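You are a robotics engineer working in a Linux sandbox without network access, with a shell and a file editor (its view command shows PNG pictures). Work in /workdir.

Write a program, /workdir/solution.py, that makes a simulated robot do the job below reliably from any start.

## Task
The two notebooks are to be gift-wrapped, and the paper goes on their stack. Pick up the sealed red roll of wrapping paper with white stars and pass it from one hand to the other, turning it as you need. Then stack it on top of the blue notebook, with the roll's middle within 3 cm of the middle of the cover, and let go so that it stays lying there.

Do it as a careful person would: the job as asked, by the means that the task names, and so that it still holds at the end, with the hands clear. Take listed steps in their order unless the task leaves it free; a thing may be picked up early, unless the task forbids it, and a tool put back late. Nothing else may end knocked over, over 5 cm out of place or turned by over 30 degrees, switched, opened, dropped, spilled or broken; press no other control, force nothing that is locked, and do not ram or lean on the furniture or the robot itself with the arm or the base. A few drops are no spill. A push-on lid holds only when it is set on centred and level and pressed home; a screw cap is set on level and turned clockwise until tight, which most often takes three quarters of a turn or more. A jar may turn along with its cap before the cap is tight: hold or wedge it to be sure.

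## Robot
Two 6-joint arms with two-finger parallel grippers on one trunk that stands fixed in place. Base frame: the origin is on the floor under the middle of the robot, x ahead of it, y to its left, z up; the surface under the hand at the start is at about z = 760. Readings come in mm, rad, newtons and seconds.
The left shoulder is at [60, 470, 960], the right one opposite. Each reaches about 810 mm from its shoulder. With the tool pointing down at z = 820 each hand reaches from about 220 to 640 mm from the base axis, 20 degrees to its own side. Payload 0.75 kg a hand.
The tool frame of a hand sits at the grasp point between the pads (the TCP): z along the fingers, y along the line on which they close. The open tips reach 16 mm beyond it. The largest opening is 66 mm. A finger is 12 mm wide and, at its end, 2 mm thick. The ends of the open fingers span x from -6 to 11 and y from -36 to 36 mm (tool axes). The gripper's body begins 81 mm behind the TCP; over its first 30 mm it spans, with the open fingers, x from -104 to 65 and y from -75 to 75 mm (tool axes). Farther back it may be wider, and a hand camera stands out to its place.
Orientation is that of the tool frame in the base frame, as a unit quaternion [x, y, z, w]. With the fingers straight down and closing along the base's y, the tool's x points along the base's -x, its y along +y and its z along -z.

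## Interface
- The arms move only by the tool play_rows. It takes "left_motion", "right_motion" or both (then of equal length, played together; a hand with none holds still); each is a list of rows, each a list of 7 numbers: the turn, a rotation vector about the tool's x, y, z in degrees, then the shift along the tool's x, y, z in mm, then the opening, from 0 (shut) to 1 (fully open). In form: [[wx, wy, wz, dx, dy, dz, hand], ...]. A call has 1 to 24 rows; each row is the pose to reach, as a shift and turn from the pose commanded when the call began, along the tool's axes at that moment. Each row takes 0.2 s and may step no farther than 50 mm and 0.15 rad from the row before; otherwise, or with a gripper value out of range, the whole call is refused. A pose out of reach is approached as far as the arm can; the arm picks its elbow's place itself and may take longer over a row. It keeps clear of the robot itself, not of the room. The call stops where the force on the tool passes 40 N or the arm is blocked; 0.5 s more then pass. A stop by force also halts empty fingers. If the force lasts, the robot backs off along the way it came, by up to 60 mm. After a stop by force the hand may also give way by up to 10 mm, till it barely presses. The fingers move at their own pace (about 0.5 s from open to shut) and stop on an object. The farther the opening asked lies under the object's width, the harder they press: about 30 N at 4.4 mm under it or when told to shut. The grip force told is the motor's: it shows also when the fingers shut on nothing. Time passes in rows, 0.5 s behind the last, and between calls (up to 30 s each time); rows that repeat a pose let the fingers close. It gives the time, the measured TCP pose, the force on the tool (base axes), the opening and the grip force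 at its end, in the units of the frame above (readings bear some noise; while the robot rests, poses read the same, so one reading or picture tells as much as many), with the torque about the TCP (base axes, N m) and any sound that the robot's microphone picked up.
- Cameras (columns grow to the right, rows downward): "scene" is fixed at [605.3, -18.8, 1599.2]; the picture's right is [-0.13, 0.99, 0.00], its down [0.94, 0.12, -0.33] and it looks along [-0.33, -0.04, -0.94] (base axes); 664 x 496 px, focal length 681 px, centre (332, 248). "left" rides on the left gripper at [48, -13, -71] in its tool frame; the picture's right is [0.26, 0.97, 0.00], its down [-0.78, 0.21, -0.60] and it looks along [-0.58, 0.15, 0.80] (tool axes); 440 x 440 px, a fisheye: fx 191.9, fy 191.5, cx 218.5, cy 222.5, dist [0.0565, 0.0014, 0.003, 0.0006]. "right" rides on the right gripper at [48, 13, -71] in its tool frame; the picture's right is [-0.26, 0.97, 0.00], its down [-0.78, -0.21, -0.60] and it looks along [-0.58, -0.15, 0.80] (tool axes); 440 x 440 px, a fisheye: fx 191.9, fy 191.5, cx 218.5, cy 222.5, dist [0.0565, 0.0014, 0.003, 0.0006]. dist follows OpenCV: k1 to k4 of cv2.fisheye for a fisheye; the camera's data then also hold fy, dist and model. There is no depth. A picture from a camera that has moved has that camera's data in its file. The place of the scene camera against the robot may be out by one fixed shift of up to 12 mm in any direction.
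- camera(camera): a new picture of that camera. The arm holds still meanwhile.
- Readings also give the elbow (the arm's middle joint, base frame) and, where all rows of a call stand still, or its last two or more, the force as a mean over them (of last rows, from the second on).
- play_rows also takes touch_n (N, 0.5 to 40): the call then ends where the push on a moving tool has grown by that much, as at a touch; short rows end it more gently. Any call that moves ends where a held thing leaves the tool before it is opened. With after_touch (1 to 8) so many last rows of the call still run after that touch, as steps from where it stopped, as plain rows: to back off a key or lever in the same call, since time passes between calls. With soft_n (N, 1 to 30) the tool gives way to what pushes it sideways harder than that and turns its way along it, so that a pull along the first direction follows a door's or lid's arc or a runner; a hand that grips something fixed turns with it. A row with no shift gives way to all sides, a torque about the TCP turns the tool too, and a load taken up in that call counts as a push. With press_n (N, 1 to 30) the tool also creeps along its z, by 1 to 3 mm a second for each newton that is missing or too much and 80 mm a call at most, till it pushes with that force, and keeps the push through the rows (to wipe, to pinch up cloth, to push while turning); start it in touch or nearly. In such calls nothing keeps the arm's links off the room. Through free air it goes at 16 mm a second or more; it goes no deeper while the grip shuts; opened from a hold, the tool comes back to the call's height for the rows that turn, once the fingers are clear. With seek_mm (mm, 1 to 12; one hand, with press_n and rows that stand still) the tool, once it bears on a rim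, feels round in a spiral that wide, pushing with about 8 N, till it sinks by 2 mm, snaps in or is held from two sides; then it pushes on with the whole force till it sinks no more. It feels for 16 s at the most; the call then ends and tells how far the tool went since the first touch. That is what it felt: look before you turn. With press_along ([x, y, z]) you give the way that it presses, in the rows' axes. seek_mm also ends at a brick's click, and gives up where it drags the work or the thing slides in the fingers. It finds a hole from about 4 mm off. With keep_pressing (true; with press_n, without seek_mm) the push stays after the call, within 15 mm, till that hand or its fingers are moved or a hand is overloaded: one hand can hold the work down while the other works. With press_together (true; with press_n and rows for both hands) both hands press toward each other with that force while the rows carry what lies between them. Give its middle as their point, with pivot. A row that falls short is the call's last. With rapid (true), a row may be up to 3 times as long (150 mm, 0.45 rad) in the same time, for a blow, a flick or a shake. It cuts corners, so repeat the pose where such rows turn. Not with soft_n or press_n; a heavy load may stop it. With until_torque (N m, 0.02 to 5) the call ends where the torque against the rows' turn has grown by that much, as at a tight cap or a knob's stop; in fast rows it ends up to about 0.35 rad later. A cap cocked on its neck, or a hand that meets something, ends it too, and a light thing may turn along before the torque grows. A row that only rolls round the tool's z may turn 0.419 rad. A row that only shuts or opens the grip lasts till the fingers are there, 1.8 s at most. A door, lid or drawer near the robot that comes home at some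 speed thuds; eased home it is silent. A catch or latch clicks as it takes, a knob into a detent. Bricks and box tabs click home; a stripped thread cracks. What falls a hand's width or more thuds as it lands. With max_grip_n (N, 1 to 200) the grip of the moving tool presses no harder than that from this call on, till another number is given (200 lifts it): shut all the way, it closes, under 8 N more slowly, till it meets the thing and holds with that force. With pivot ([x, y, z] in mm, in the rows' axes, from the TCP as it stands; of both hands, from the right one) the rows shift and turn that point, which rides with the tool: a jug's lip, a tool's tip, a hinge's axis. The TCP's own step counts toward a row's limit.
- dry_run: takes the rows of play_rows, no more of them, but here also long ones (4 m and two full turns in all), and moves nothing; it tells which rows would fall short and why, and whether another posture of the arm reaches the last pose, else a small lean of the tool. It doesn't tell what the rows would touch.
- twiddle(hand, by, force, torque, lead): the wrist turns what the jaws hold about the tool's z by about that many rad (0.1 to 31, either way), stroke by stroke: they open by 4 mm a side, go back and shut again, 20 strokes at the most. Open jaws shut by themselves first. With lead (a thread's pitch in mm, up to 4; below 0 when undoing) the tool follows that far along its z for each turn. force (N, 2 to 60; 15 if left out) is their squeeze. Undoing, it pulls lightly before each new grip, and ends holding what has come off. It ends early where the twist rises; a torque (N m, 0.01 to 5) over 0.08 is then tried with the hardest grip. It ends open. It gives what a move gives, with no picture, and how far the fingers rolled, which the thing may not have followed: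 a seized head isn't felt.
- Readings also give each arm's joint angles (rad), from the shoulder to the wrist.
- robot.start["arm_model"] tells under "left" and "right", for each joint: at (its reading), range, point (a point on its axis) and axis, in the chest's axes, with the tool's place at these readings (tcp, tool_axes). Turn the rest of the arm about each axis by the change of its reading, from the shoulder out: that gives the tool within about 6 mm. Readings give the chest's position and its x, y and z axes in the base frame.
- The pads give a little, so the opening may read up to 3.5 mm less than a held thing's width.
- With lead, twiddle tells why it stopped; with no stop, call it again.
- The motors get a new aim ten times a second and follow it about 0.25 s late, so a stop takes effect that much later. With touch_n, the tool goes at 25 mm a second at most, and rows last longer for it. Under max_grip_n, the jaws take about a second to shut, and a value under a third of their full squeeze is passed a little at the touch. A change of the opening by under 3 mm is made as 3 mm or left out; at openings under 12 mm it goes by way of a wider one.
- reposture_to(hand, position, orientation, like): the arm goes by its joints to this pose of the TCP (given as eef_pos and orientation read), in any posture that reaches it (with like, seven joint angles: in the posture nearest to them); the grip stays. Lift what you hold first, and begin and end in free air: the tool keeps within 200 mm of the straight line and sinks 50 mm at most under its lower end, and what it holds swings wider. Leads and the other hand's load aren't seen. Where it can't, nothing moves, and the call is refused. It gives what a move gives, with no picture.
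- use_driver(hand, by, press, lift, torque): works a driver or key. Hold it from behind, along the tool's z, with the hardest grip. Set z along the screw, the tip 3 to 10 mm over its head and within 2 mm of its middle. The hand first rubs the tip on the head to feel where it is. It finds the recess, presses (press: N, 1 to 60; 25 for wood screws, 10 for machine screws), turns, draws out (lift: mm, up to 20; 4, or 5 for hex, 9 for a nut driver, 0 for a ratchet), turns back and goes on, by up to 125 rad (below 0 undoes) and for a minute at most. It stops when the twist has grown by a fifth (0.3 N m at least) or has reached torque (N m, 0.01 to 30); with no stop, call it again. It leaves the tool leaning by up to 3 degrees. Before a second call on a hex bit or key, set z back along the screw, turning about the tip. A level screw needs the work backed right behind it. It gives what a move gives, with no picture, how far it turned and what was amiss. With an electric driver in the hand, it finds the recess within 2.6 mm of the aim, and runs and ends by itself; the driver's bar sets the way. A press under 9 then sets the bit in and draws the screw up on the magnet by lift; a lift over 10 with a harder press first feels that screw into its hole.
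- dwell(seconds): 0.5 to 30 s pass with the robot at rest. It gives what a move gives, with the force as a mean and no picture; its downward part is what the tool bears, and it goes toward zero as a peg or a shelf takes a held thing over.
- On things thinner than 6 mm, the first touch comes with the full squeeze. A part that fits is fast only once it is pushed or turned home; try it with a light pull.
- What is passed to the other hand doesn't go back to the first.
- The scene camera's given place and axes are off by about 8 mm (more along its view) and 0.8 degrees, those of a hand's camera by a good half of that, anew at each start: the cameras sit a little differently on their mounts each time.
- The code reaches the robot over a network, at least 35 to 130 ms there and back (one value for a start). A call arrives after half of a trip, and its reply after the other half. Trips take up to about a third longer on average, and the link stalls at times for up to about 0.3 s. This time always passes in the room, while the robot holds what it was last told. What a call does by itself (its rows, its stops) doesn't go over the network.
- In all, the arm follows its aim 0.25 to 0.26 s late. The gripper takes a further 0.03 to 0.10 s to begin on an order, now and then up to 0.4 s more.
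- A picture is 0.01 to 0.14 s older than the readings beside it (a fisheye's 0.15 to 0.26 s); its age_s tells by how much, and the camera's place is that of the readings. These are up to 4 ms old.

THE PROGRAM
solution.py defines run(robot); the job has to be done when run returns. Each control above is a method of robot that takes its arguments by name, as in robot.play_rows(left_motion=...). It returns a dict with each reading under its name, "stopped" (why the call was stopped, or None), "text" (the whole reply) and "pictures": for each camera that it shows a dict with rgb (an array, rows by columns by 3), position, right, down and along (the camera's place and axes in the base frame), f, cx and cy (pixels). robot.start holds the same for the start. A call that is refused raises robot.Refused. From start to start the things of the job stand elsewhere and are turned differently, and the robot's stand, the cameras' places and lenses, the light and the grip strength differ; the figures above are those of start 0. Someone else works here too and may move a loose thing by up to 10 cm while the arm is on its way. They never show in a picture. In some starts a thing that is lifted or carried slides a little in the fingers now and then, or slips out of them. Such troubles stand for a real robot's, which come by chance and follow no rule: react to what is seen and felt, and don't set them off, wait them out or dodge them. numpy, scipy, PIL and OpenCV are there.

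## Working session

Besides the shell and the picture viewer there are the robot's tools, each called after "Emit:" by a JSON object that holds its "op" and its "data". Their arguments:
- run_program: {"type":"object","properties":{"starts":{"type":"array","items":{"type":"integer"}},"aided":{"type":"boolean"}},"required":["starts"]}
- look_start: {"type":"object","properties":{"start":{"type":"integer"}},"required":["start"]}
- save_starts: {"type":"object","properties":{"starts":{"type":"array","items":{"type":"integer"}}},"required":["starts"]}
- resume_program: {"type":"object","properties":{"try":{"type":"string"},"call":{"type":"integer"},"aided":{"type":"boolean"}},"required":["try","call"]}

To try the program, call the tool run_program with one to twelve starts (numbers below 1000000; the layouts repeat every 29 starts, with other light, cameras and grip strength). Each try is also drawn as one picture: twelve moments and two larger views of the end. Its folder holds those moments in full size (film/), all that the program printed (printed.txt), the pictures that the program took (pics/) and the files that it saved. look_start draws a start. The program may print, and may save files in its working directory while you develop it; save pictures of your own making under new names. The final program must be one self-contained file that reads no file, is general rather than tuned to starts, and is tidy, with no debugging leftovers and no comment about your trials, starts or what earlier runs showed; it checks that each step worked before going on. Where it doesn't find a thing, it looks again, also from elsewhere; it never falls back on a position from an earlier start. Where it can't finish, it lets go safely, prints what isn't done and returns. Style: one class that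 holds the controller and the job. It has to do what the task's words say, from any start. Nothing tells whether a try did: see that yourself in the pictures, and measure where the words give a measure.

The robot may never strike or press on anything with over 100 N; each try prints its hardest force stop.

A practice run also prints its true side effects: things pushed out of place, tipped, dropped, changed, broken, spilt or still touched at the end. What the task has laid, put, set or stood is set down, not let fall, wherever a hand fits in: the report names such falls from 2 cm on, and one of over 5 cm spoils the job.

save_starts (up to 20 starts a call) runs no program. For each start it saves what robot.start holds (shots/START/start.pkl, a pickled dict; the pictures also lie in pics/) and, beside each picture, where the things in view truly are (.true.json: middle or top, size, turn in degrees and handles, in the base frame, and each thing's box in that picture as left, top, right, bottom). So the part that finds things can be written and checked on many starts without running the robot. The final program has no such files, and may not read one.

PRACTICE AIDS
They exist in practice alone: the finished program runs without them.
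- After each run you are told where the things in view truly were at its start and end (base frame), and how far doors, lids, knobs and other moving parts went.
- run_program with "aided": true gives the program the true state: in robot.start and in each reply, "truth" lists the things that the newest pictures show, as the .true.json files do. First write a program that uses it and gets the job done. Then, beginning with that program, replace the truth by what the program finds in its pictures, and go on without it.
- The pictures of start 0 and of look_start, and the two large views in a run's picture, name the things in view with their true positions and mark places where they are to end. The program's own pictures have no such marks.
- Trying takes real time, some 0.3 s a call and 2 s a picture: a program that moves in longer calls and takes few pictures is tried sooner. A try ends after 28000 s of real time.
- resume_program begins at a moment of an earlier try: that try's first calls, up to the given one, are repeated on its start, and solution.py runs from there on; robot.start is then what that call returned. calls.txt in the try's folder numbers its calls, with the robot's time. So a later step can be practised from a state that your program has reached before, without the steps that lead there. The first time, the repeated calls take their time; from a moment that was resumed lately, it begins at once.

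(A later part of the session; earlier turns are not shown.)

Emit:
{"op": "run_program", "data": {"starts": [1,3,5,9,11,19], "aided": true}}

```text
start 1: the program ran to its end; ended at 69 s after 61 calls; force stops 0; side effects: none; picture: runs/010_start1/film.png
truly, at the start (base frame, mm): sealed wrapping paper roll middle [249.0, 47.0, 782.0], turned -90.0 degrees; notebook middle [450.0, 114.0, 779.0], turned 0.0 degrees; notebook middle [450.0, 114.0, 766.0], turned 0.0 degrees; punch ram middle [710.0, 220.0, 793.0], slid to -0.0 (shut 0.0, open 10.0); punch lever middle [724.0, 220.0, 809.0], turned to -0.0 degrees (shut 0.0, open 12.0); circle punch middle [731.0, 220.0, 782.0], turned -90.0 degrees; bonbon charm middle [554.0, -75.0, 763.0], turned -117.0 degrees; paper strip middle [720.0, 150.0, 760.0], its own corners [[648.0, 186.0, 760.0], [643.0, 127.0, 760.0], [792.0, 113.0, 760.0], [797.0, 173.0, 760.0]], 100% lying open
truly, at the end (base frame, mm): sealed wrapping paper roll middle [453.0, 115.0, 808.0], turned -85.0 degrees; notebook middle [450.0, 114.0, 779.0], turned 0.0 degrees; notebook middle [450.0, 114.0, 766.0], turned 0.0 degrees; striped card middle [625.0, -446.0, 760.0], its own corners [[475.0, -336.0, 760.0], [473.0, -550.0, 760.0], [770.0, -554.0, 760.0], [772.0, -339.0, 760.0]], 100% lying open; ruler middle [664.0, -455.0, 761.0], turned -91.0 degrees; bonbon charm middle [554.0, -75.0, 763.0], turned -117.0 degrees; graphite pencil middle [707.0, -413.0, 764.0], turned 106.0 degrees
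truly, parts that move: punch ram slides from 0 (shut) to 10 (open) mm: -0 at the start, -0 to -0 on the way, -0 at the end; punch lever turns from 0 (shut) to 12 (open) degrees: -0 at the start, -0 to -0 on the way, -0 at the end
Done: the roll lies on the notebook, 3 mm from the cover's middle.

start 3: the program ran to its end; ended at 68 s after 57 calls; force stops 0; side effects: none; picture: runs/010_start3/film.png
truly, at the start (base frame, mm): sealed wrapping paper roll middle [247.0, 8.0, 782.0], turned -90.0 degrees; notebook middle [450.0, 136.0, 779.0], turned 0.0 degrees; punch ram middle [710.0, 320.0, 793.0], slid to -0.0 (shut 0.0, open 10.0); punch lever middle [724.0, 320.0, 809.0], turned to -0.0 degrees (shut 0.0, open 12.0); notebook middle [450.0, 136.0, 766.0], turned 0.0 degrees; circle punch middle [731.0, 320.0, 782.0], turned -90.0 degrees; bonbon charm middle [554.0, -54.0, 763.0], turned -117.0 degrees; paper strip middle [720.0, 250.0, 760.0], its own corners [[648.0, 286.0, 760.0], [643.0, 227.0, 760.0], [792.0, 214.0, 760.0], [797.0, 273.0, 760.0]], 100% lying open
truly, at the end (base frame, mm): sealed wrapping paper roll middle [456.0, 131.0, 808.0], turned -89.0 degrees; notebook middle [450.0, 136.0, 779.0], turned 0.0 degrees; notebook middle [450.0, 136.0, 766.0], turned 0.0 degrees; striped card middle [625.0, -345.0, 760.0], its own corners [[475.0, -236.0, 760.0], [473.0, -450.0, 760.0], [770.0, -454.0, 760.0], [772.0, -239.0, 760.0]], 100% lying open; ruler middle [664.0, -355.0, 761.0], turned -91.0 degrees; paper burnisher middle [552.0, -685.0, 763.0], turned -4.0 degrees; bonbon charm middle [554.0, -54.0, 763.0], turned -117.0 degrees; graphite pencil middle [707.0, -313.0, 764.0], turned 106.0 degrees;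 punch lever middle [724.0, 320.0, 809.0], turned to -0.0 degrees (shut 0.0, open 12.0)
truly, parts that move: punch ram slides from 0 (shut) to 10 (open) mm: -0 at the start, -0 to -0 on the way, -0 at the end; punch lever turns from 0 (shut) to 12 (open) degrees: -0 at the start, -0 to -0 on the way, -0 at the end
Done: the roll lies on the notebook, 8 mm from the cover's middle.

start 5: the program ran to its end; ended at 80 s after 80 calls; force stops 0; side effects: none; picture: runs/010_start5/film.png
truly, at the start (base frame, mm): sealed wrapping paper roll middle [235.0, 46.0, 782.0], turned -90.0 degrees; notebook middle [372.0, 30.0, 779.0], turned 0.0 degrees; notebook middle [372.0, 30.0, 766.0], turned 0.0 degrees; bonbon charm middle [476.0, -160.0, 763.0], turned -117.0 degrees; punch ram middle [710.0, 320.0, 793.0], slid to -0.0 (shut 0.0, open 10.0); punch lever middle [724.0, 320.0, 809.0], turned to -0.0 degrees (shut 0.0, open 12.0); paper strip middle [720.0, 250.0, 760.0], its own corners [[648.0, 286.0, 760.0], [643.0, 227.0, 760.0], [792.0, 213.0, 760.0], [797.0, 273.0, 760.0]], 100% lying open; circle punch middle [731.0, 320.0, 782.0], turned -90.0 degrees
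truly, at the end (base frame, mm): sealed wrapping paper roll middle [381.0, 26.0, 808.0], turned -88.0 degrees; notebook middle [372.0, 30.0, 779.0], turned 0.0 degrees; bonbon charm middle [476.0, -160.0, 763.0], turned -117.0 degrees; striped card middle [625.0, -346.0, 760.0], its own corners [[475.0, -236.0, 760.0], [473.0, -450.0, 760.0], [770.0, -454.0, 760.0], [772.0, -239.0, 760.0]], 100% lying open; notebook middle [372.0, 30.0, 766.0], turned 0.0 degrees; ruler middle [664.0, -355.0, 761.0], turned -91.0 degrees; graphite pencil middle [707.0, -313.0, 764.0], turned 106.0 degrees
truly, parts that move: punch ram slides from 0 (shut) to 10 (open) mm: -0 at the start, -0 to -0 on the way, -0 at the end; punch lever turns from 0 (shut) to 12 (open) degrees: -0 at the start, -0 to -0 on the way, -0 at the end
Done: the roll lies on the notebook, 10 mm from the cover's middle.

start 9: the program ran to its end; ended at 79 s after 90 calls; force stops 0; side effects: none; picture: runs/010_start9/film.png
truly, at the start (base frame, mm): sealed wrapping paper roll middle [220.0, 21.0, 782.0], turned -90.0 degrees; notebook middle [410.0, 30.0, 779.0], turned 0.0 degrees; bonbon charm middle [514.0, -160.0, 763.0], turned -117.0 degrees; notebook middle [410.0, 30.0, 766.0], turned 0.0 degrees; striped card middle [625.0, -346.0, 760.0], its own corners [[475.0, -236.0, 760.0], [473.0, -450.0, 760.0], [770.0, -454.0, 760.0], [772.0, -239.0, 760.0]], 100% lying open; punch ram middle [710.0, 320.0, 793.0], slid to -0.0 (shut 0.0, open 10.0); ruler middle [664.0, -355.0, 761.0], turned -91.0 degrees; paper strip middle [720.0, 250.0, 760.0], its own corners [[648.0, 286.0, 760.0], [643.0, 227.0, 760.0], [792.0, 213.0, 760.0], [797.0, 273.0, 760.0]], 100%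 lying open; punch lever middle [724.0, 320.0, 809.0], turned to -0.0 degrees (shut 0.0, open 12.0); graphite pencil middle [707.0, -313.0, 764.0], turned 106.0 degrees; navy pencil middle [778.0, -94.0, 763.0], turned -151.0 degrees; coloured pencil middle [789.0, -97.0, 763.0], turned -151.0 degrees; circle punch middle [731.0, 320.0, 782.0], turned -90.0 degrees; coloured pencil middle [796.0, -102.0, 763.0], turned -151.0 degrees; coloured pencil middle [804.0, -106.0, 763.0], turned -151.0 degrees
truly, at the end (base frame, mm): sealed wrapping paper roll middle [404.0, 34.0, 808.0], turned -87.0 degrees; notebook middle [411.0, 30.0, 779.0], turned 0.0 degrees; bonbon charm middle [514.0, -160.0, 763.0], turned -117.0 degrees; striped card middle [625.0, -346.0, 760.0], its own corners [[475.0, -236.0, 760.0], [473.0, -450.0, 760.0], [770.0, -454.0, 760.0], [772.0, -239.0, 760.0]], 100% lying open; ruler middle [664.0, -355.0, 761.0], turned -91.0 degrees; notebook middle [410.0, 30.0, 766.0], turned 0.0 degrees; graphite pencil middle [707.0, -313.0, 764.0], turned 106.0 degrees
truly, parts that move: punch ram slides from 0 (shut) to 10 (open) mm: -0 at the start, -0 to -0 on the way, -0 at the end; punch lever turns from 0 (shut) to 12 (open) degrees: -0 at the start, -0 to -0 on the way, -0 at the end
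Done: the roll lies on the notebook, 6 mm from the cover's middle.

start 11: the program ran to its end; ended at 73 s after 70 calls; force stops 0; side effects: none; picture: runs/010_start11/film.png
truly, at the start (base frame, mm): sealed wrapping paper roll middle [225.0, -37.0, 782.0], turned -90.0 degrees; notebook middle [382.0, -70.0, 779.0], turned 0.0 degrees; bonbon charm middle [486.0, -260.0, 763.0], turned -117.0 degrees; notebook middle [382.0, -70.0, 766.0], turned 0.0 degrees; striped card middle [625.0, -446.0, 760.0], its own corners [[475.0, -336.0, 760.0], [473.0, -550.0, 760.0], [770.0, -554.0, 760.0], [772.0, -339.0, 760.0]], 100% lying open; ruler middle [664.0, -455.0, 761.0], turned -91.0 degrees; graphite pencil middle [707.0, -413.0, 764.0], turned 106.0 degrees; navy pencil middle [778.0, -194.0, 763.0], turned -151.0 degrees; coloured pencil middle [789.0, -197.0, 763.0], turned -151.0 degrees; coloured pencil middle [796.0, -202.0, 763.0], turned -151.0 degrees; coloured pencil middle [804.0, -206.0, 763.0], turned -151.0 degrees; punch ram middle [710.0, 220.0, 793.0], slid to -0.0 (shut 0.0, open 10.0); magenta pencil middle [810.0, -211.0, 763.0], turned -151.0 degrees
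truly, at the end (base frame, mm): sealed wrapping paper roll middle [370.0, -70.0, 808.0], turned -90.0 degrees; notebook middle [375.0, -71.0, 779.0], turned -1.0 degrees; bonbon charm middle [486.0, -260.0, 763.0], turned -117.0 degrees; notebook middle [382.0, -70.0, 766.0], turned 0.0 degrees; striped card middle [625.0, -446.0, 760.0], its own corners [[475.0, -336.0, 760.0], [473.0, -550.0, 760.0], [770.0, -554.0, 760.0], [772.0, -339.0, 760.0]], 100% lying open; ruler middle [664.0, -455.0, 761.0], turned -91.0 degrees; graphite pencil middle [707.0, -413.0, 764.0], turned 106.0 degrees
truly, parts that move: punch ram slides from 0 (shut) to 10 (open) mm: -0 at the start, -0 to -0 on the way, -0 at the end
Done: the roll lies on the notebook, 2 mm from the cover's middle.

start 19: the program ran to its end; ended at 70 s after 61 calls; force stops 0; side effects: none; picture: runs/010_start19/film.png
truly, at the start (base frame, mm): sealed wrapping paper roll middle [252.0, 24.0, 782.0], turned -90.0 degrees; notebook middle [373.0, -20.0, 779.0], turned 0.0 degrees; notebook middle [373.0, -20.0, 766.0], turned 0.0 degrees; bonbon charm middle [477.0, -210.0, 763.0], turned -117.0 degrees
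truly, at the end (base frame, mm): sealed wrapping paper roll middle [373.0, -14.0, 808.0], turned -90.0 degrees; notebook middle [374.0, -21.0, 779.0], turned 0.0 degrees; bonbon charm middle [477.0, -210.0, 763.0], turned -117.0 degrees; striped card middle [625.0, -396.0, 760.0], its own corners [[475.0, -286.0, 760.0], [473.0, -500.0, 760.0], [770.0, -504.0, 760.0], [772.0, -289.0, 760.0]], 100% lying open; notebook middle [373.0, -20.0, 766.0], turned 0.0 degrees; ruler middle [664.0, -405.0, 761.0], turned -91.0 degrees; punch ram middle [710.0, 270.0, 793.0], slid to -0.0 (shut 0.0, open 10.0); graphite pencil middle [707.0, -363.0, 764.0], turned 106.0 degrees
truly, parts that move: punch ram slides from 0 (shut) to 10 (open) mm: -0 at the start, -0 to -0 on the way, -0 at the end
Done: the roll lies on the notebook, 5 mm from the cover's middle.
```

```bash
cd /workdir && cat dev/head.py && cat dev/vision.py
```

```text
"""Pick up the roll of wrapping paper, pass it to the other hand, lay it on the notebooks.

Lengths are in mm, in the base frame, unless a name or a comment says otherwise.
"""
from types import SimpleNamespace

import cv2
import numpy as np
from scipy import ndimage
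from scipy.optimize import least_squares
from scipy.spatial.transform import Rotation

TABLE_Z = 760.0
ROLL_RADIUS = 22.0
ROLL_LENGTH = 420.0
COVER_Z = TABLE_Z + 26.0
COVER_HALF = np.array([77.5, 105.0])
UP = np.array([0.0, 0.0, 1.0])


# ---------------------------------------------------------------- cameras

def unit(v):
    return v / np.linalg.norm(v, axis=-1, keepdims=True)


def camera_axes(pic):
    return np.array([pic["right"], pic["down"], pic["along"]], float)


def lens_radius(pic, angle):
    """Distance from the picture's centre, in focal lengths, of a ray at this angle."""
    if pic.get("model") != "fisheye":
        return np.tan(np.minimum(angle, 1.5))
    return angle * (1 + sum(k * angle ** (2 * i + 2) for i, k in enumerate(pic["dist"])))


def rays(pic, pixels):
    """Unit rays through the given (column, row) pixels."""
    xy = (pixels - [pic["cx"], pic["cy"]]) / [pic["f"], pic.get("fy", pic["f"])]
    radius = np.maximum(np.linalg.norm(xy, axis=-1, keepdims=True), 1e-9)
    angles = np.linspace(0, 1.5, 3000)
    angle = np.interp(radius, lens_radius(pic, angles), angles)
    return unit(np.concatenate([xy / radius * np.sin(angle), np.cos(angle)], -1) @ camera_axes(pic))


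def project(pic, points):
    """The (column, row) pixels at which the points show."""
    local = (points - pic["position"]) @ camera_axes(pic).T
    across = np.maximum(np.linalg.norm(local[..., :2], axis=-1, keepdims=True), 1e-9)
    xy = local[..., :2] / across * lens_radius(pic, np.arctan2(across, local[..., 2:]))
    return xy * [pic["f"], pic.get("fy", pic["f"])] + [pic["cx"], pic["cy"]]


def at_height(pic, directions, z):
    """Where rays from the camera meet the level plane at height z."""
    eye = np.asarray(pic["position"], float)
    return eye + directions * (z - eye[2]) / np.minimum(directions[..., 2:], -1e-3)


def sample(image, pixels):
    """The picture's values at the pixels; zero outside of it."""
    where = [pixels[..., 1], pixels[..., 0]]
    if image.ndim == 2:
        return ndimage.map_coordinates(image.astype(np.float32), where, order=1)
    return np.stack([sample(image[..., c], pixels) for c in range(3)], -1)


# ---------------------------------------------------------------- finding things

def red_mask(rgb):
    r, g, b = cv2.split(cv2.GaussianBlur(rgb.astype(np.float32), (0, 0), 0.8))
    return (r - np.maximum(g, b) > 0.52 * (r + 25)).astype(np.uint8)


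def blue_mask(rgb):
    r, g, b = cv2.split(cv2.GaussianBlur(rgb.astype(np.float32), (0, 0), 0.8))
    return ((b - r > 0.3 * (b + 50)) & (b - g > 0.15 * (b + 30))).astype(np.uint8)


def is_background(colours):
    """True for what is too bright or too blue to be a part of the black robot."""
    return (colours.max(-1) > 85) | (colours[..., 2] - colours[..., 0] > 35)


def blobs(mask, thickness, least_area):
    """The thick patches of a mask, largest first."""
    disc = cv2.getStructuringElement(cv2.MORPH_ELLIPSE, (thickness, thickness))
    labels, count = ndimage.label(mask)
    core = np.bincount(labels[cv2.morphologyEx(mask, cv2.MORPH_OPEN, disc) > 0], minlength=count + 1)
    return [labels == k for k in np.argsort(-core) if k and core[k] >= least_area]


def outline(pic, mask):
    """Sub-pixel points on a patch's outline, their outward normals and the colours beyond."""
    mask = ndimage.binary_fill_holes(mask)
    rows, cols = np.nonzero(mask & ~ndimage.binary_erosion(mask))
    soft = cv2.GaussianBlur(mask.astype(np.float32), (0, 0), 2.5)
    normals = -unit(np.stack([g[rows, cols] for g in np.gradient(soft)[::-1]], -1) + 1e-9)
    points = np.stack([cols, rows], -1) + normals
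    steps = np.arange(-4, 4.1, 0.5)
    profile = sample(pic["rgb"], points[:, None] + steps[:, None] * normals[:, None])
    inside, beyond = profile[:, :3].mean(1), profile[:, -3:].mean(1)
    contrast = (inside - beyond)[:, None]
    share = ((profile - beyond[:, None]) * contrast).sum(-1) / ((contrast ** 2).sum(-1) + 1)
    shift = np.clip(share, 0, 1).sum(1) * 0.5 - 4.25
    return points + shift[:, None] * normals, normals, beyond


def straight_edge(directions, inward, tolerance):
    """The plane through the camera that holds most outline rays: its normal and these rays."""
    if len(directions) < 20:
        return None, np.zeros(len(directions), bool)
    first, second = np.random.default_rng(0).integers(len(directions), size=(2, 400))
    normals = unit(np.cross(directions[first], directions[second]) + 1e-12)
    normals *= np.sign((normals * inward[first]).sum(-1, keepdims=True))
    agree = (np.abs(normals @ directions.T) < tolerance) & (normals @ inward.T > 0.95)
    best = agree.sum(1).argmax()
    return normals[best], agree[best]


def roll_ends(pic, point, axis, radius):
    """How far the roll shows along its axis either way, and whether it is seen to end there."""
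    toward = np.asarray(pic["position"], float) - point
    foot = toward @ axis
    toward = unit(toward - foot * axis)
    turns = np.radians(np.linspace(-52, 52, 9))[:, None]
    ring = radius * (np.cos(turns) * toward + np.sin(turns) * np.cross(axis, toward))
    along = foot + np.arange(-700.0, 700.0)
    pixels = project(pic, point + along[:, None, None] * axis + ring)
    red = sample(red_mask(pic["rgb"]), pixels) > 0.5
    free = is_background(sample(pic["rgb"], pixels)) & ~red
    shown = np.nonzero(ndimage.binary_opening(red.mean(1) > 0.3, np.ones(5)))[0]
    if len(shown) < 20:
        return None
    ends = []
    for index, way in ((shown[0], -1), (shown[-1], 1)):
        before, after = (np.clip(index + way * np.arange(*span), 0, len(along) - 1)
                         for span in ((-9, -3), (3, 16)))
        ends.append((along[index] + way, red[before].mean() > 0.4 and free[after].mean() > 0.85))
    return ends


def fit_roll(pic, mask, height, height_sd, slope_sd, radius):
    """Fits a cylinder to a red patch; returns a point on its axis and its direction, or None."""
    eye = np.asarray(pic["position"], float)
    points, normals, beyond = outline(pic, mask)
    keep = is_background(beyond)
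    points, normals = points[keep], normals[keep]
    directions = rays(pic, points)
    tangents = rays(pic, points + normals[:, ::-1] * [1, -1])
    inward = unit(np.cross(directions, tangents))
    inward *= np.sign(((rays(pic, points - normals) - directions) * inward).sum(-1, keepdims=True))
    pixel = 1 / pic["f"]
    one, on_one = straight_edge(directions, inward, pixel)
    if on_one.sum() < 25:
        return None
    opposite = inward @ one < -0.6
    other, on_other = straight_edge(directions[opposite], inward[opposite], pixel)
    edge, side = directions[on_one], np.ones(on_one.sum())
    if on_other.sum() >= 15:
        edge = np.vstack([edge, directions[opposite][on_other]])
        side = np.append(side, -np.ones(on_other.sum()))
    elif height_sd > 10:
        return None
    flat = unit(np.cross(one, UP))
    across = np.cross(UP, flat)
    seed = at_height(pic, unit(edge.mean(0)), min(height, eye[2] - 60))

    def cylinder(x):
        return seed + x[0] * across + x[1] * UP, unit(flat + x[2] * across + x[3] * UP)

    def edge_misfit(x):
        point, axis = cylinder(x)
        planes = unit(np.cross(edge, axis))
        planes *= np.sign(planes @ one)[:, None] * side[:, None]
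        distance = np.linalg.norm(np.cross(point - eye, axis)) / np.linalg.norm(np.cross(edge, axis), axis=1)
        return (planes @ (point - eye) - radius) / distance / pixel

    def misfit(x):
        point, axis = cylinder(x)
        return np.append(edge_misfit(x) * 8 / np.sqrt(len(edge)),
                         [(point[2] - height) / height_sd, axis[2] / slope_sd])

    x = least_squares(misfit, np.zeros(4), x_scale=[10, 10, 0.05, 0.05]).x
    return cylinder(x) if np.sqrt(np.mean(edge_misfit(x) ** 2)) < 2.5 else None


def find_roll(pic, height, height_sd, slope_sd, radius=ROLL_RADIUS):
    """The roll in a picture, or None; its axis is expected at about this height and level.

    The result has the axis (pointing left), the middle, and `ends`: how many ends are seen.
    With none, `slack` tells how far the true middle may lie from this one along the axis.
    """
    patches = blobs(red_mask(pic["rgb"]), 9, 250)
    for patch in patches[:3]:
        fit = fit_roll(pic, patch, height, height_sd, slope_sd, radius)
        if fit is None:
            continue
        eye = np.asarray(pic["position"], float)
        whole = patch.copy()
        for piece in patches:
            planes = unit(np.cross(rays(pic, np.argwhere(piece)[::7, ::-1].astype(float)), fit[1]))
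            if np.mean(np.abs(planes @ (fit[0] - eye)) < 1.4 * ROLL_RADIUS) > 0.9:
                whole |= piece
        point, axis = fit_roll(pic, whole, height, height_sd, slope_sd, radius) or fit
        axis = axis if axis[1] >= 0 else -axis
        ends = roll_ends(pic, point, axis, radius)
        if ends is None:
            continue
        (low, low_seen), (high, high_seen) = ends
        slack = (ROLL_LENGTH - (high - low)) / 2
        if slack < -0.08 * ROLL_LENGTH or (low_seen and high_seen and slack > 0.08 * ROLL_LENGTH):
            continue
        middle = (low + high) / 2 + slack * (int(low_seen) - int(high_seen))
        seen = int(low_seen) + int(high_seen)
        return SimpleNamespace(middle=point + middle * axis, axis=axis, ends=seen,
                               slack=0.0 if seen else max(slack, 0.0))
    return None


def find_cover(pic):
    """The blue cover in a picture (its middle and the direction of its long side), or None."""
    patches = blobs(blue_mask(pic["rgb"]), 7, 150)
    spots = [at_height(pic, rays(pic, np.argwhere(p)[::5, ::-1].astype(float)), COVER_Z)[:, :2] for p in patches]
    for core in spots[:3]:
        near = [k for k, s in enumerate(spots)
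                if np.linalg.norm(s.mean(0) - core.mean(0)) < 2 * COVER_HALF[1]]
        points, normals, beyond = outline(pic, np.any([patches[k] for k in near], 0))
        r, g, b = beyond.T
        table = (r > 70) & (r > 1.15 * g) & (b > 0.45 * r)
        edge = at_height(pic, rays(pic, points[table]), COVER_Z)[:, :2]
        inner = np.vstack([spots[k] for k in near])
        if len(edge) < 60:
            continue

        def outside(x, where):
            c, s = np.cos(x[2]), np.sin(x[2])
            local = (where - x[:2]) @ np.array([[c, -s], [s, c]])
            return local, np.abs(local) - COVER_HALF

        def misfit(x):
            return np.append(outside(x, edge)[1].max(1), np.maximum(outside(x, inner[::8])[1].max(1) - 3, 0))

        centre, _, degrees = cv2.minAreaRect(inner.astype(np.float32))
        best = min((least_squares(misfit, [*centre, np.radians(degrees + turn)], loss="soft_l1",
                                  f_scale=2, x_scale=[10, 10, 0.1]) for turn in (0, 90)), key=lambda f: f.cost)
        gaps = np.abs(outside(best.x, edge)[1])
        if (gaps < 6).sum(0).min() < 20 or np.mean(gaps.min(1) < 8) < 0.75:
            continue
        long_side = np.array([-np.sin(best.x[2]), np.cos(best.x[2]), 0.0])
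        return SimpleNamespace(middle=np.append(best.x[:2], COVER_Z),
                               axis=long_side if long_side[1] >= 0 else -long_side)
    return None
```

```bash
cd /workdir && cat dev/job.py && cat dev/tail.py && cat dev/mk.sh && cat dev/sum.py
```

```text
# ---------------------------------------------------------------- poses

SIDE = {"left": 1.0, "right": -1.0}
OTHER = {"left": "right", "right": "left"}
LEAN = 25.0           # degrees that a hand leans to its own side, so that both fit near the middle
GRIP_OFFSET = 38.0    # from the roll's middle to each hand's grip
HOVER, NEAR = 110.0, 55.0
WIDEST, NARROW = 66.0, 58.0  # openings: in free air, and between the trunk and the notebooks
TIP_DEPTH = 17.0      # how far the leaning fingers reach below the TCP
WRIST_LENGTH = 200.0  # from the TCP back to the wrist
EASY_REACH = 575.0    # from the shoulder to the wrist
ON_TABLE = TABLE_Z + ROLL_RADIUS
ON_COVER = COVER_Z + ROLL_RADIUS
JOINTS = [0, 1, 3, 4, 5, 6]
DEAD_BAND = np.array([2.0, 17.0, 6.5, 0.5, 3.5, 1.0]) / 1000  # rad that a joint trails its command


def turn(axis, degrees):
    return Rotation.from_rotvec(np.radians(degrees) * axis).as_matrix()


def level(axis):
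    return unit(axis * [1.0, 1.0, 0.0])


def grip_pose(hand, middle, axis, offset=GRIP_OFFSET, tip=0.0, back=0.0):
    """The tool's pose for a grip from above, `back` mm short of it, camera toward the middle.

    `tip` turns the hand about the roll, away from the robot's trunk.
    """
    outward = SIDE[hand] * axis
    up = turn(axis, tip) @ unit(UP - axis[2] * axis)
    z = -np.cos(np.radians(LEAN)) * up - np.sin(np.radians(LEAN)) * outward
    x = unit((outward @ z) * z - outward)
    lowest = TIP_DEPTH * np.cos(np.radians(tip)) + (NARROW / 2 + 2) * abs(np.sin(np.radians(tip)))
    raised = max(1.0, (lowest + 1.5 - ROLL_RADIUS) / np.cos(np.radians(tip)))
    return middle + offset * outward + raised * up - back * z, np.column_stack([x, np.cross(z, x), z])


def degrees_between(a, b):
    return np.degrees(Rotation.from_matrix(a.T @ b).magnitude())


def jacobian(model, angles):
    """The tool's turn and shift for a turn of each of the arm's joints."""
    spin, shift, axes, points = np.eye(3), np.zeros(3), [], []
    for joint, angle in zip(JOINTS, angles):
        axis, point = unit(np.array(model["axis"][joint])), np.array(model["point"][joint])
        axes.append(spin @ axis)
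        points.append(spin @ point + shift)
        own = Rotation.from_rotvec(axis * (angle - model["at"][joint])).as_matrix()
        spin, shift = spin @ own, shift + spin @ (point - own @ point)
    return np.hstack([axes, np.cross(axes, spin @ model["tcp"] + shift - np.array(points))]).T


class Setback(Exception):
    """A step did not work out; the job starts again from a fresh look."""


class RollStacker:
    """Moves the arms and does the job."""

    def __init__(self, robot):
        self.robot = robot
        self.state = dict(robot.start)
        self.opening = {"left": 1.0, "right": 1.0}
        chest = np.array(self.state["chest position"], float)
        self.shoulder = {h: chest + self.state["arm_model"][h]["point"][1] for h in SIDE}
        self.trail = {h: np.zeros(len(JOINTS)) for h in SIDE}
        self.radius = ROLL_RADIUS
        self.giver = None
        self.passed = False
        self.cover = None
        self.held = {}
        self.scene_shift = np.zeros(3)

    # ------------------------------------------------------------ controller

    def pose(self, hand):
        return (np.array(self.state[hand + "_eef_pos"], float),
                Rotation.from_quat(self.state[hand + "_orientation"]).as_matrix())

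    def picture(self, camera):
        return self.robot.camera(camera=camera)["pictures"][camera]

    def row(self, hand, goal):
        position, axes = self.pose(hand)
        spin = Rotation.from_matrix(axes.T @ goal[1]).as_rotvec(degrees=True)
        return np.append(spin, axes.T @ (goal[0] - position))

    def play(self, rows, **options):
        motions = {h + "_motion": [[*map(float, row), self.opening[h]] for row in rows[h]] for h in rows}
        self.state.update(self.robot.play_rows(**motions, **options))
        return self.state["stopped"]

    def straight_rows(self, hand, goal, shares):
        """Rows along the line to the goal; joints that turn round are led across their dead band."""
        axes = self.pose(hand)[1]
        whole = self.row(hand, goal)
        twist = np.append(axes @ np.radians(whole[:3]), axes @ whole[3:])
        angles = np.array(self.state[hand + "_joint angles"])[JOINTS]
        before = trail = wanted = self.trail[hand]
        rows = []
        for share, part in zip(shares, np.diff(shares, prepend=0.0)):
            rates = jacobian(self.state["arm_model"][hand], angles)
            travel = np.linalg.lstsq(rates, part * twist, rcond=1e-5)[0]
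            angles = angles + travel
            wanted = np.clip(wanted + DEAD_BAND * travel / 0.001, -DEAD_BAND, DEAD_BAND)
            trail = trail + np.clip(wanted - trail, -DEAD_BAND, DEAD_BAND)
            lead = rates @ (trail - before)
            spin = Rotation.from_rotvec(axes.T @ lead[:3]) * Rotation.from_rotvec(share * whole[:3], degrees=True)
            rows.append(np.append(spin.as_rotvec(degrees=True), share * whole[3:] + axes.T @ lead[3:]))
        self.trail[hand] = trail
        return rows

    def step_to(self, goals, step, **options):
        """One straight move, measured from where the hands are, which takes out their sag."""
        whole = np.array([self.row(h, goal) for h, goal in goals.items()])
        count = np.ceil(max(np.linalg.norm(whole[:, 3:], axis=1).max() / step,
                            np.linalg.norm(whole[:, :3], axis=1).max() / (step / 5), 2))
        shares = np.minimum(np.arange(1, count + 2) / count, 1.0)[:24]
        return self.play({h: self.straight_rows(h, goal, shares) for h, goal in goals.items()}, **options)

    def move(self, goals, step=25.0, within=4.0):
        """Goes through free air to the goals, correcting until the hands are `within` mm of them."""
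        for _ in range(4):
            stopped = self.step_to(goals, step)
            if stopped:
                raise Setback(f"a move was stopped: {stopped}")
            miss = max(np.linalg.norm(self.pose(h)[0] - goal[0]) for h, goal in goals.items())
            if miss < within:
                return
        if miss > within + 15:
            raise Setback("a hand did not get to where it was sent")

    def shortfall(self, hand, *goals):
        """Why the hand would not get through these poses; empty if it would."""
        rows = [[*map(float, self.row(hand, goal)), self.opening[hand]] for goal in goals]
        text = self.robot.dry_run(**{hand + "_motion": rows})["text"]
        return text if "fall short" in text else ""

    def stretch(self, hand, goal):
        return np.linalg.norm(goal[0] - WRIST_LENGTH * goal[1][:, 2] - self.shoulder[hand])

    def set_fingers(self, hand, opening):
        self.opening[hand] = opening
        self.play({hand: np.zeros((5, 6))})

    def holds(self, hand):
        return self.opening[hand] == 0 and ROLL_RADIUS < self.state[hand + "_width"] < 2.2 * ROLL_RADIUS

    def check_hold(self, hand):
        if not self.holds(hand):
            raise Setback(f"the roll is not in the {hand} hand")

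    def park(self, *hands):
        """Takes empty hands to the sides, out of the scene camera's view of the work."""
        spot = {h: np.array([310.0, SIDE[h] * 330.0, 960.0]) for h in hands}
        self.move({h: grip_pose(h, spot[h], np.array([0.0, 1.0, 0.0])) for h in hands}, step=30.0, within=30.0)

    def withdraw(self, hand):
        """Draws the open fingers up off the roll, then back along the tool."""
        position, axes = self.pose(hand)
        for back, step in ((0.0, 4.0), (30.0, 8.0), (HOVER, 25.0)):
            self.step_to({hand: (position + 12.0 * UP - back * axes[:, 2], axes)}, step)

    def lower_to_rest(self, hand):
        """Lowers the held roll in small steps until it sinks no more, then takes the push off."""
        roll = self.held_roll(hand)
        position, axes = self.pose(hand)
        rest = position[2] - roll.middle[2] + (ON_COVER if self.over_cover(roll.middle) else ON_TABLE)
        if position[2] > rest + 16:
            self.step_to({hand: (np.append(position[:2], rest + 12), axes)}, 5.0)
        push = 0.0
        for _ in range(40):
            height = self.pose(hand)[0][2]
            if not self.holds(hand) or push > (4.5 if height < rest + 12 else 10.0):
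                break
            self.step_to({hand: (np.append(position[:2], height - 3), axes)}, 2.0)
            sunk = height - self.pose(hand)[0][2]
            push = push + 3 - sunk if sunk < 1.8 else 0.0
        self.play({hand: [np.append(np.zeros(3), axes.T @ UP * push)] * 2})

    def let_go(self, hand):
        self.set_fingers(hand, 1.0)
        self.held.pop(hand, None)
        self.withdraw(hand)

    # ------------------------------------------------------------ looking

    def over_cover(self, point, margin=0.0):
        along = abs((point - self.cover.middle) @ self.cover.axis)
        across = abs((point - self.cover.middle) @ np.cross(self.cover.axis, UP))
        return across < COVER_HALF[0] + margin and along < COVER_HALF[1] + margin

    def survey(self):
        """Finds the cover and the lying roll, from the scene camera or else from above by hand."""
        self.park("left", "right")
        roll = cover = None
        for camera in ("scene", "scene", "left", "right"):
            if camera in SIDE:
                lookout = np.array([360.0, 0.0, 980.0])
                self.move({camera: grip_pose(camera, lookout, np.array([0.0, 1.0, 0.0]))}, within=15.0)
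            pic = self.picture(camera)
            if camera in SIDE:
                self.park(camera)
            cover = cover or find_cover(pic)
            self.cover = cover or self.cover
            spread = (1.0, 0.005) if camera == "scene" else (8.0, 0.07)
            if roll is None:
                roll = find_roll(pic, ON_TABLE, *spread)
                raised = cover and find_roll(pic, ON_COVER, *spread)
                if raised and self.over_cover(raised.middle):
                    roll = raised
            if roll and cover:
                return roll
        raise Setback("the roll is not to be seen" if cover else "the notebook is not to be seen")

    def look_from_hand(self, hand, known, pic=None):
        """The roll as a hand's camera sees it; what it can't tell is taken from `known`."""
        roll = find_roll(pic or self.picture(hand), known.middle[2], 60.0, 0.5, self.radius)
        if roll and not roll.ends:
            shift = np.clip((known.middle - roll.middle) @ roll.axis, -roll.slack, roll.slack)
            roll.middle = roll.middle + shift * roll.axis
        return roll

    def held_roll(self, hand):
        position, axes = self.pose(hand)
        return SimpleNamespace(middle=position + axes @ self.held[hand].middle, axis=axes @ self.held[hand].axis)

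    def note_held(self, hand, roll):
        position, axes = self.pose(hand)
        self.held[hand] = SimpleNamespace(middle=axes.T @ (roll.middle - position), axis=axes.T @ roll.axis)

    def look_at_held(self, hand, pic=None):
        """Checks the hold and measures anew how the roll lies in the fingers."""
        self.check_hold(hand)
        roll = self.look_from_hand(hand, self.held_roll(hand), pic)
        if roll:
            self.note_held(hand, roll)

    def measure_squeeze(self, hand):
        """The tube gives in the grip: finds the radius at which it shows where it was gripped."""
        pic, known = self.picture(hand), self.held_roll(hand)
        seen = find_roll(pic, known.middle[2], 60.0, 0.5, self.radius)
        if seen:
            eye = np.asarray(pic["position"], float)
            was, now = (np.linalg.norm(np.cross(r.middle - eye, r.axis)) for r in (known, seen))
            self.radius = float(np.clip(self.radius * was / now, 0.75 * ROLL_RADIUS, ROLL_RADIUS))
            self.look_at_held(hand, pic)

    # ------------------------------------------------------------ steps of the job

    def table_grip(self, hand, roll, offset):
        """The grip on a lying roll that keeps the hand most upright and clear of the trunk."""
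        for tip in range(0, 31, 6):
            path = [grip_pose(hand, roll.middle - [4.0, 0, 0], roll.axis, offset, tip, back) for back in (HOVER, NEAR, 0)]
            if not self.shortfall(hand, *path):
                return dict(offset=offset, tip=tip)
        raise Setback(f"the {hand} hand can't reach the roll")

    def passing_grip(self, taker, roll):
        """The grip on a roll in the other hand, at a safe distance from that hand."""
        giver_at = (self.pose(OTHER[taker])[0] - roll.middle) @ roll.axis * SIDE[taker]
        return dict(offset=max(giver_at + 2 * GRIP_OFFSET, GRIP_OFFSET / 2))

    def take(self, hand, roll, choose_grip):
        """Steers the open hand round the roll by its own camera, and grips."""
        back = HOVER
        self.move({hand: grip_pose(hand, roll.middle, roll.axis, back=back)}, step=30.0, within=12.0)
        for _ in range(14):
            seen = self.look_from_hand(hand, roll)
            if seen is None:
                raise Setback(f"the {hand} hand's camera does not find the roll")
            roll = seen
            if back:
                style = choose_grip(roll)
            goal = grip_pose(hand, roll.middle, roll.axis, **style)
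            position, axes = self.pose(hand)
            along, across, depth = goal[1].T @ (position - goal[0])
            skew = degrees_between(axes, goal[1])
            self.trace(hand, back, roll, along, across, depth, skew)
            if back == 0 and abs(across) < 3.5 and abs(depth) < 2.5 and abs(along) < 6:
                break
            if back == HOVER and np.hypot(along, across) < 25 and skew < 10:
                back = NEAR
            elif back == NEAR and abs(across) < 3 and abs(along) < 8 and skew < 4:
                back = 0.0
            elif back == 0 and (abs(across) > 12 or abs(along) > 25):
                self.withdraw(hand)
                back = HOVER
            goal = grip_pose(hand, roll.middle, roll.axis, back=back, **style)
            if back == 0:
                self.step_to({hand: goal}, 6.0, **({"touch_n": 15} if depth < -NEAR + 8 else {}))
            else:
                self.move({hand: goal}, step=20.0, within=4.0)
        else:
            raise Setback(f"the {hand} hand did not get lined up with the roll")
        self.set_fingers(hand, 0.0)
        self.check_hold(hand)
        self.note_held(hand, roll)
        self.measure_squeeze(hand)
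        self.held_slope = self.held_roll(hand).axis[2]

    def carry_pose(self, hand, middle, heading):
        """The hand's pose that has the held roll level at this place and heading, hand upright."""
        held = self.held[hand]
        axis = unit(level(heading) + self.held_slope * UP)
        sideways = unit(np.cross([0.0, 0.0, -1.0], held.axis))
        in_tool = np.column_stack([held.axis, sideways, np.cross(held.axis, sideways)])
        flat = unit(np.cross(UP, axis))
        axes = np.column_stack([axis, flat, np.cross(axis, flat)]) @ in_tool.T
        return middle - axes @ held.middle, axes

    def carry(self, hand, middle, heading, within=4.0):
        self.move({hand: self.carry_pose(hand, middle, heading)}, step=15.0, within=within)
        self.check_hold(hand)

    def lift(self, hand, height):
        position, axes = self.pose(hand)
        self.move({hand: (position + (height - self.held_roll(hand).middle[2]) * UP, axes)}, step=10.0, within=6.0)
        self.look_at_held(hand)

    def place_heading(self, hand):
        """The roll's direction on the cover: along its spine, or as near to that as is in reach."""
        headings = [turn(UP, SIDE[hand] * angle) @ self.cover.axis for angle in range(0, 61, 10)]
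        middle = self.cover.middle + self.scene_shift + ROLL_RADIUS * UP
        stretches = [self.stretch(hand, grip_pose(hand, middle, h)) for h in headings]
        best = int(np.argmin(np.maximum(stretches, EASY_REACH)))
        return headings[best], stretches[best] + 3 * best

    def choose_giver(self, roll):
        def effort(hand):
            return max(self.stretch(hand, grip_pose(hand, roll.middle, roll.axis)), self.place_heading(OTHER[hand])[1])

        if self.giver is None or effort(self.giver) > EASY_REACH + 15:
            self.giver = min(SIDE, key=effort)

    def pick_up(self, hand, roll, offset):
        self.radius = ROLL_RADIUS
        self.opening[hand] = NARROW / WIDEST
        self.take(hand, roll, lambda seen: self.table_grip(hand, seen, offset))
        self.lift(hand, roll.middle[2] + 35.0)

    def pass_over(self):
        giver, taker = self.giver, OTHER[self.giver]
        heading = np.array([0.0, 1.0, 0.0])
        spot = np.array([np.clip(self.cover.middle[0] - COVER_HALF[0] - 70.0, 260.0, 330.0), 0.0, ON_TABLE + 40.0])
        if self.cover.middle[0] - spot[0] < COVER_HALF[0] + 50.0:
            spot[2] = ON_COVER + 30.0
            self.lift(giver, spot[2])
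        self.carry(giver, spot, heading)
        self.look_at_held(giver)
        self.opening[taker] = 1.0
        self.take(taker, self.held_roll(giver), lambda seen: self.passing_grip(taker, seen))
        self.check_hold(giver)
        self.let_go(giver)
        self.check_hold(taker)
        self.passed = True
        self.park(giver)

    def measure_from_scene(self, hand):
        """Updates the cover's place and the scene camera's shift against the held roll."""
        pic = self.picture("scene")
        self.cover = find_cover(pic) or self.cover
        held = self.held_roll(hand)
        seen = find_roll(pic, held.middle[2], 1.0, 0.01, self.radius)
        if seen:
            change = (held.middle - seen.middle - self.scene_shift) * [1.0, 1.0, 0.0]
            if not seen.ends:
                change -= (change @ seen.axis) * seen.axis
            self.scene_shift += change

    def lay_on_cover(self, hand):
        self.look_at_held(hand)
        self.lift(hand, ON_COVER + 32.0)
        self.measure_from_scene(hand)
        for _ in range(5):
            target = self.cover.middle + self.scene_shift + (ROLL_RADIUS + 30.0) * UP
            if np.linalg.norm((target - self.held_roll(hand).middle)[:2]) < 5.0:
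                break
            self.carry(hand, target, self.place_heading(hand)[0], within=3.0)
            self.look_at_held(hand)
            self.measure_from_scene(hand)
        self.carry(hand, target - 15.0 * UP, self.place_heading(hand)[0], within=5.0)
        self.lower_to_rest(hand)
        self.check_hold(hand)
        self.let_go(hand)

    def recover(self):
        """Sets down what is held, opens the hands and takes them up."""
        if all(map(self.holds, SIDE)):
            self.let_go(self.giver)
            self.passed = True
        for hand in SIDE:
            if self.holds(hand):
                self.lower_to_rest(hand)
            if self.opening[hand] < 1 or self.pose(hand)[0][2] < ON_COVER + 80:
                self.let_go(hand)

    def trace(self, *what):
        pass

    def run(self):
        for _ in range(8):
            try:
                roll = self.survey()
                if not self.passed:
                    self.choose_giver(roll)
                    self.pick_up(self.giver, roll, GRIP_OFFSET)
                    self.pass_over()
                else:
                    miss = np.linalg.norm((roll.middle - self.cover.middle)[:2])
                    if miss < 18.0:
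                        print(f"Done: the roll lies on the notebook, {miss:.0f} mm from the cover's middle.")
                        return
                    self.pick_up(OTHER[self.giver], roll, GRIP_OFFSET / 2)
                self.lay_on_cover(OTHER[self.giver])
            except (Setback, self.robot.Refused) as setback:
                print(f"Starting again: {setback}.")
                self.recover()
        print("Not done.")


def run(robot):
    RollStacker(robot).run()


import pickle, sys, io
np.set_printoptions(precision=1, suppress=True, linewidth=200)
def _ang(a): return np.array([np.degrees(np.arctan2(-a[0],a[1])),np.degrees(np.arcsin(a[2]))])
class Dev(RollStacker):
    def __init__(s, robot):
        super().__init__(robot); s.f=open('dev.txt','w'); s.log=[]; s.T=robot.start.get('truth',[])
    def say(s,*a): print('%.1f'%s.state['clock'],*a,file=s.f,flush=True)
    def tr(s):
        for t in s.T:
            if 'roll' in t['name']: return 'T%s y%d t%s'%(np.array(t['centre']).astype(int),t['yaw'],t['tilt'])
        return ''
    def picture(s,c):
        r=s.robot.camera(camera=c); s.T=r.get('truth',[])
        s.log.append(dict(cam=c,pic=r['pictures'][c],truth=s.T,state={k:v for k,v in s.state.items() if k not in('pictures','text','arm_model')},radius=s.radius,fn=[sys._getframe(i).f_code.co_name for i in (1,2,3)]))
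        return r['pictures'][c]
    def trace(s,hand,back,roll,*e): s.say('  take',hand,back,'err',np.array(e),'roll',roll.middle,_ang(roll.axis),roll.ends,s.tr())
    def play(s,rows,**o):
        r=super().play(rows,**o)
        for h in rows: s.say('      play',h,len(rows[h]),np.array(rows[h][-1][3:]),list(o),'->',s.pose(h)[0],'F',np.array(s.state[h+'_wrist_force']),'w',s.state[h+'_width'],s.state[h+'_grip_force'],(r or '')[:90],[l[:150] for l in s.state['text'].splitlines() if 'short' in l or 'sound' in l or 'heard' in l] or '')
        return r
    def step_to(s,goals,step,**o):
        r=super().step_to(goals,step,**o)
        for h,g in goals.items(): s.say('        miss',h,s.pose(h)[0]-g[0],'%.1f'%degrees_between(s.pose(h)[1],g[1]))
        return r
    def look_at_held(s,h,pic=None):
        super().look_at_held(h,pic); H=s.held[h]; r=s.held_roll(h)
        foot=H.middle-(H.middle@H.axis)*H.axis
        s.say('  held',h,'off %.1f'%(H.middle@H.axis),'foot',foot,'lean %.1f'%np.degrees(np.arcsin(abs(H.axis[2]))),'w',s.state[h+'_width'],s.state[h+'_grip_force'],'d%.1f'%(2*s.radius),'roll',r.middle,_ang(r.axis),s.tr())
    def measure_from_scene(s,h):
        super().measure_from_scene(h); s.say('  scene cover',s.cover.middle,'shift',s.scene_shift,s.tr())
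    def survey(s):
        r=super().survey(); s.say('survey roll',r.middle,_ang(r.axis),r.ends,'cover',s.cover.middle,s.tr(),[t['centre'] for t in s.T if t['name']=='notebook']); return r
    def table_grip(s,*a):
        r=super().table_grip(*a)
        if r['tip']: s.say('grip',a[0],r)
        return r
    def recover(s):
        s.say('RECOVER',sys.exc_info()[1]); super().recover()
def run(robot):
    d=Dev(robot)
    try: d.run()
    finally: pickle.dump(d.log,open('log.pkl','wb'))
cd /workdir; cat dev/head.py dev/vision.py dev/job.py $( [ "$1" = final ] || echo dev/tail.py ) > solution.py; python3 -c "import ast;ast.parse(open('solution.py').read())"
import sys,re,glob
for d in sorted(glob.glob('runs/%s_*'%sys.argv[1]),key=lambda x:int(x.split('start')[1])):
    L=open(d+'/dev.txt').read().splitlines()
    H=[l for l in L if ' held ' in l]
    out=[]; prev=None
    for l in H:
        m=re.search(r'^(\S+) +held (\w)\w+ off (\S+) foot \[(.*?)\] lean (\S+) w (\S+) (\S+)',l)
        f=[float(v) for v in m[4].split()]; cur=(m[2],f[2],float(m[5]))
        if prev is None or cur[0]!=prev[0] or abs(cur[1]-prev[1])>3 or abs(cur[2]-prev[2])>2:
            out.append('%s:%s o%.0f y%.0f z%.0f l%.0f w%.0f F%.0f'%(m[1],m[2],float(m[3]),f[1],f[2],float(m[5]),float(m[6]),float(m[7]))); prev=cur
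    print(d.split('/')[1],'takes',sum(' take ' in l for l in L),[re.search(r"tip': (\d+)",l)[1] for l in L if 'grip' in l and 'tip' in l],' | '.join(out))
    for l in L:
        if 'RECOVER' in l or 'stopped' in l or 'short' in l or 'sound' in l: print('     ',re.sub(r' +',' ',l)[:230])
```

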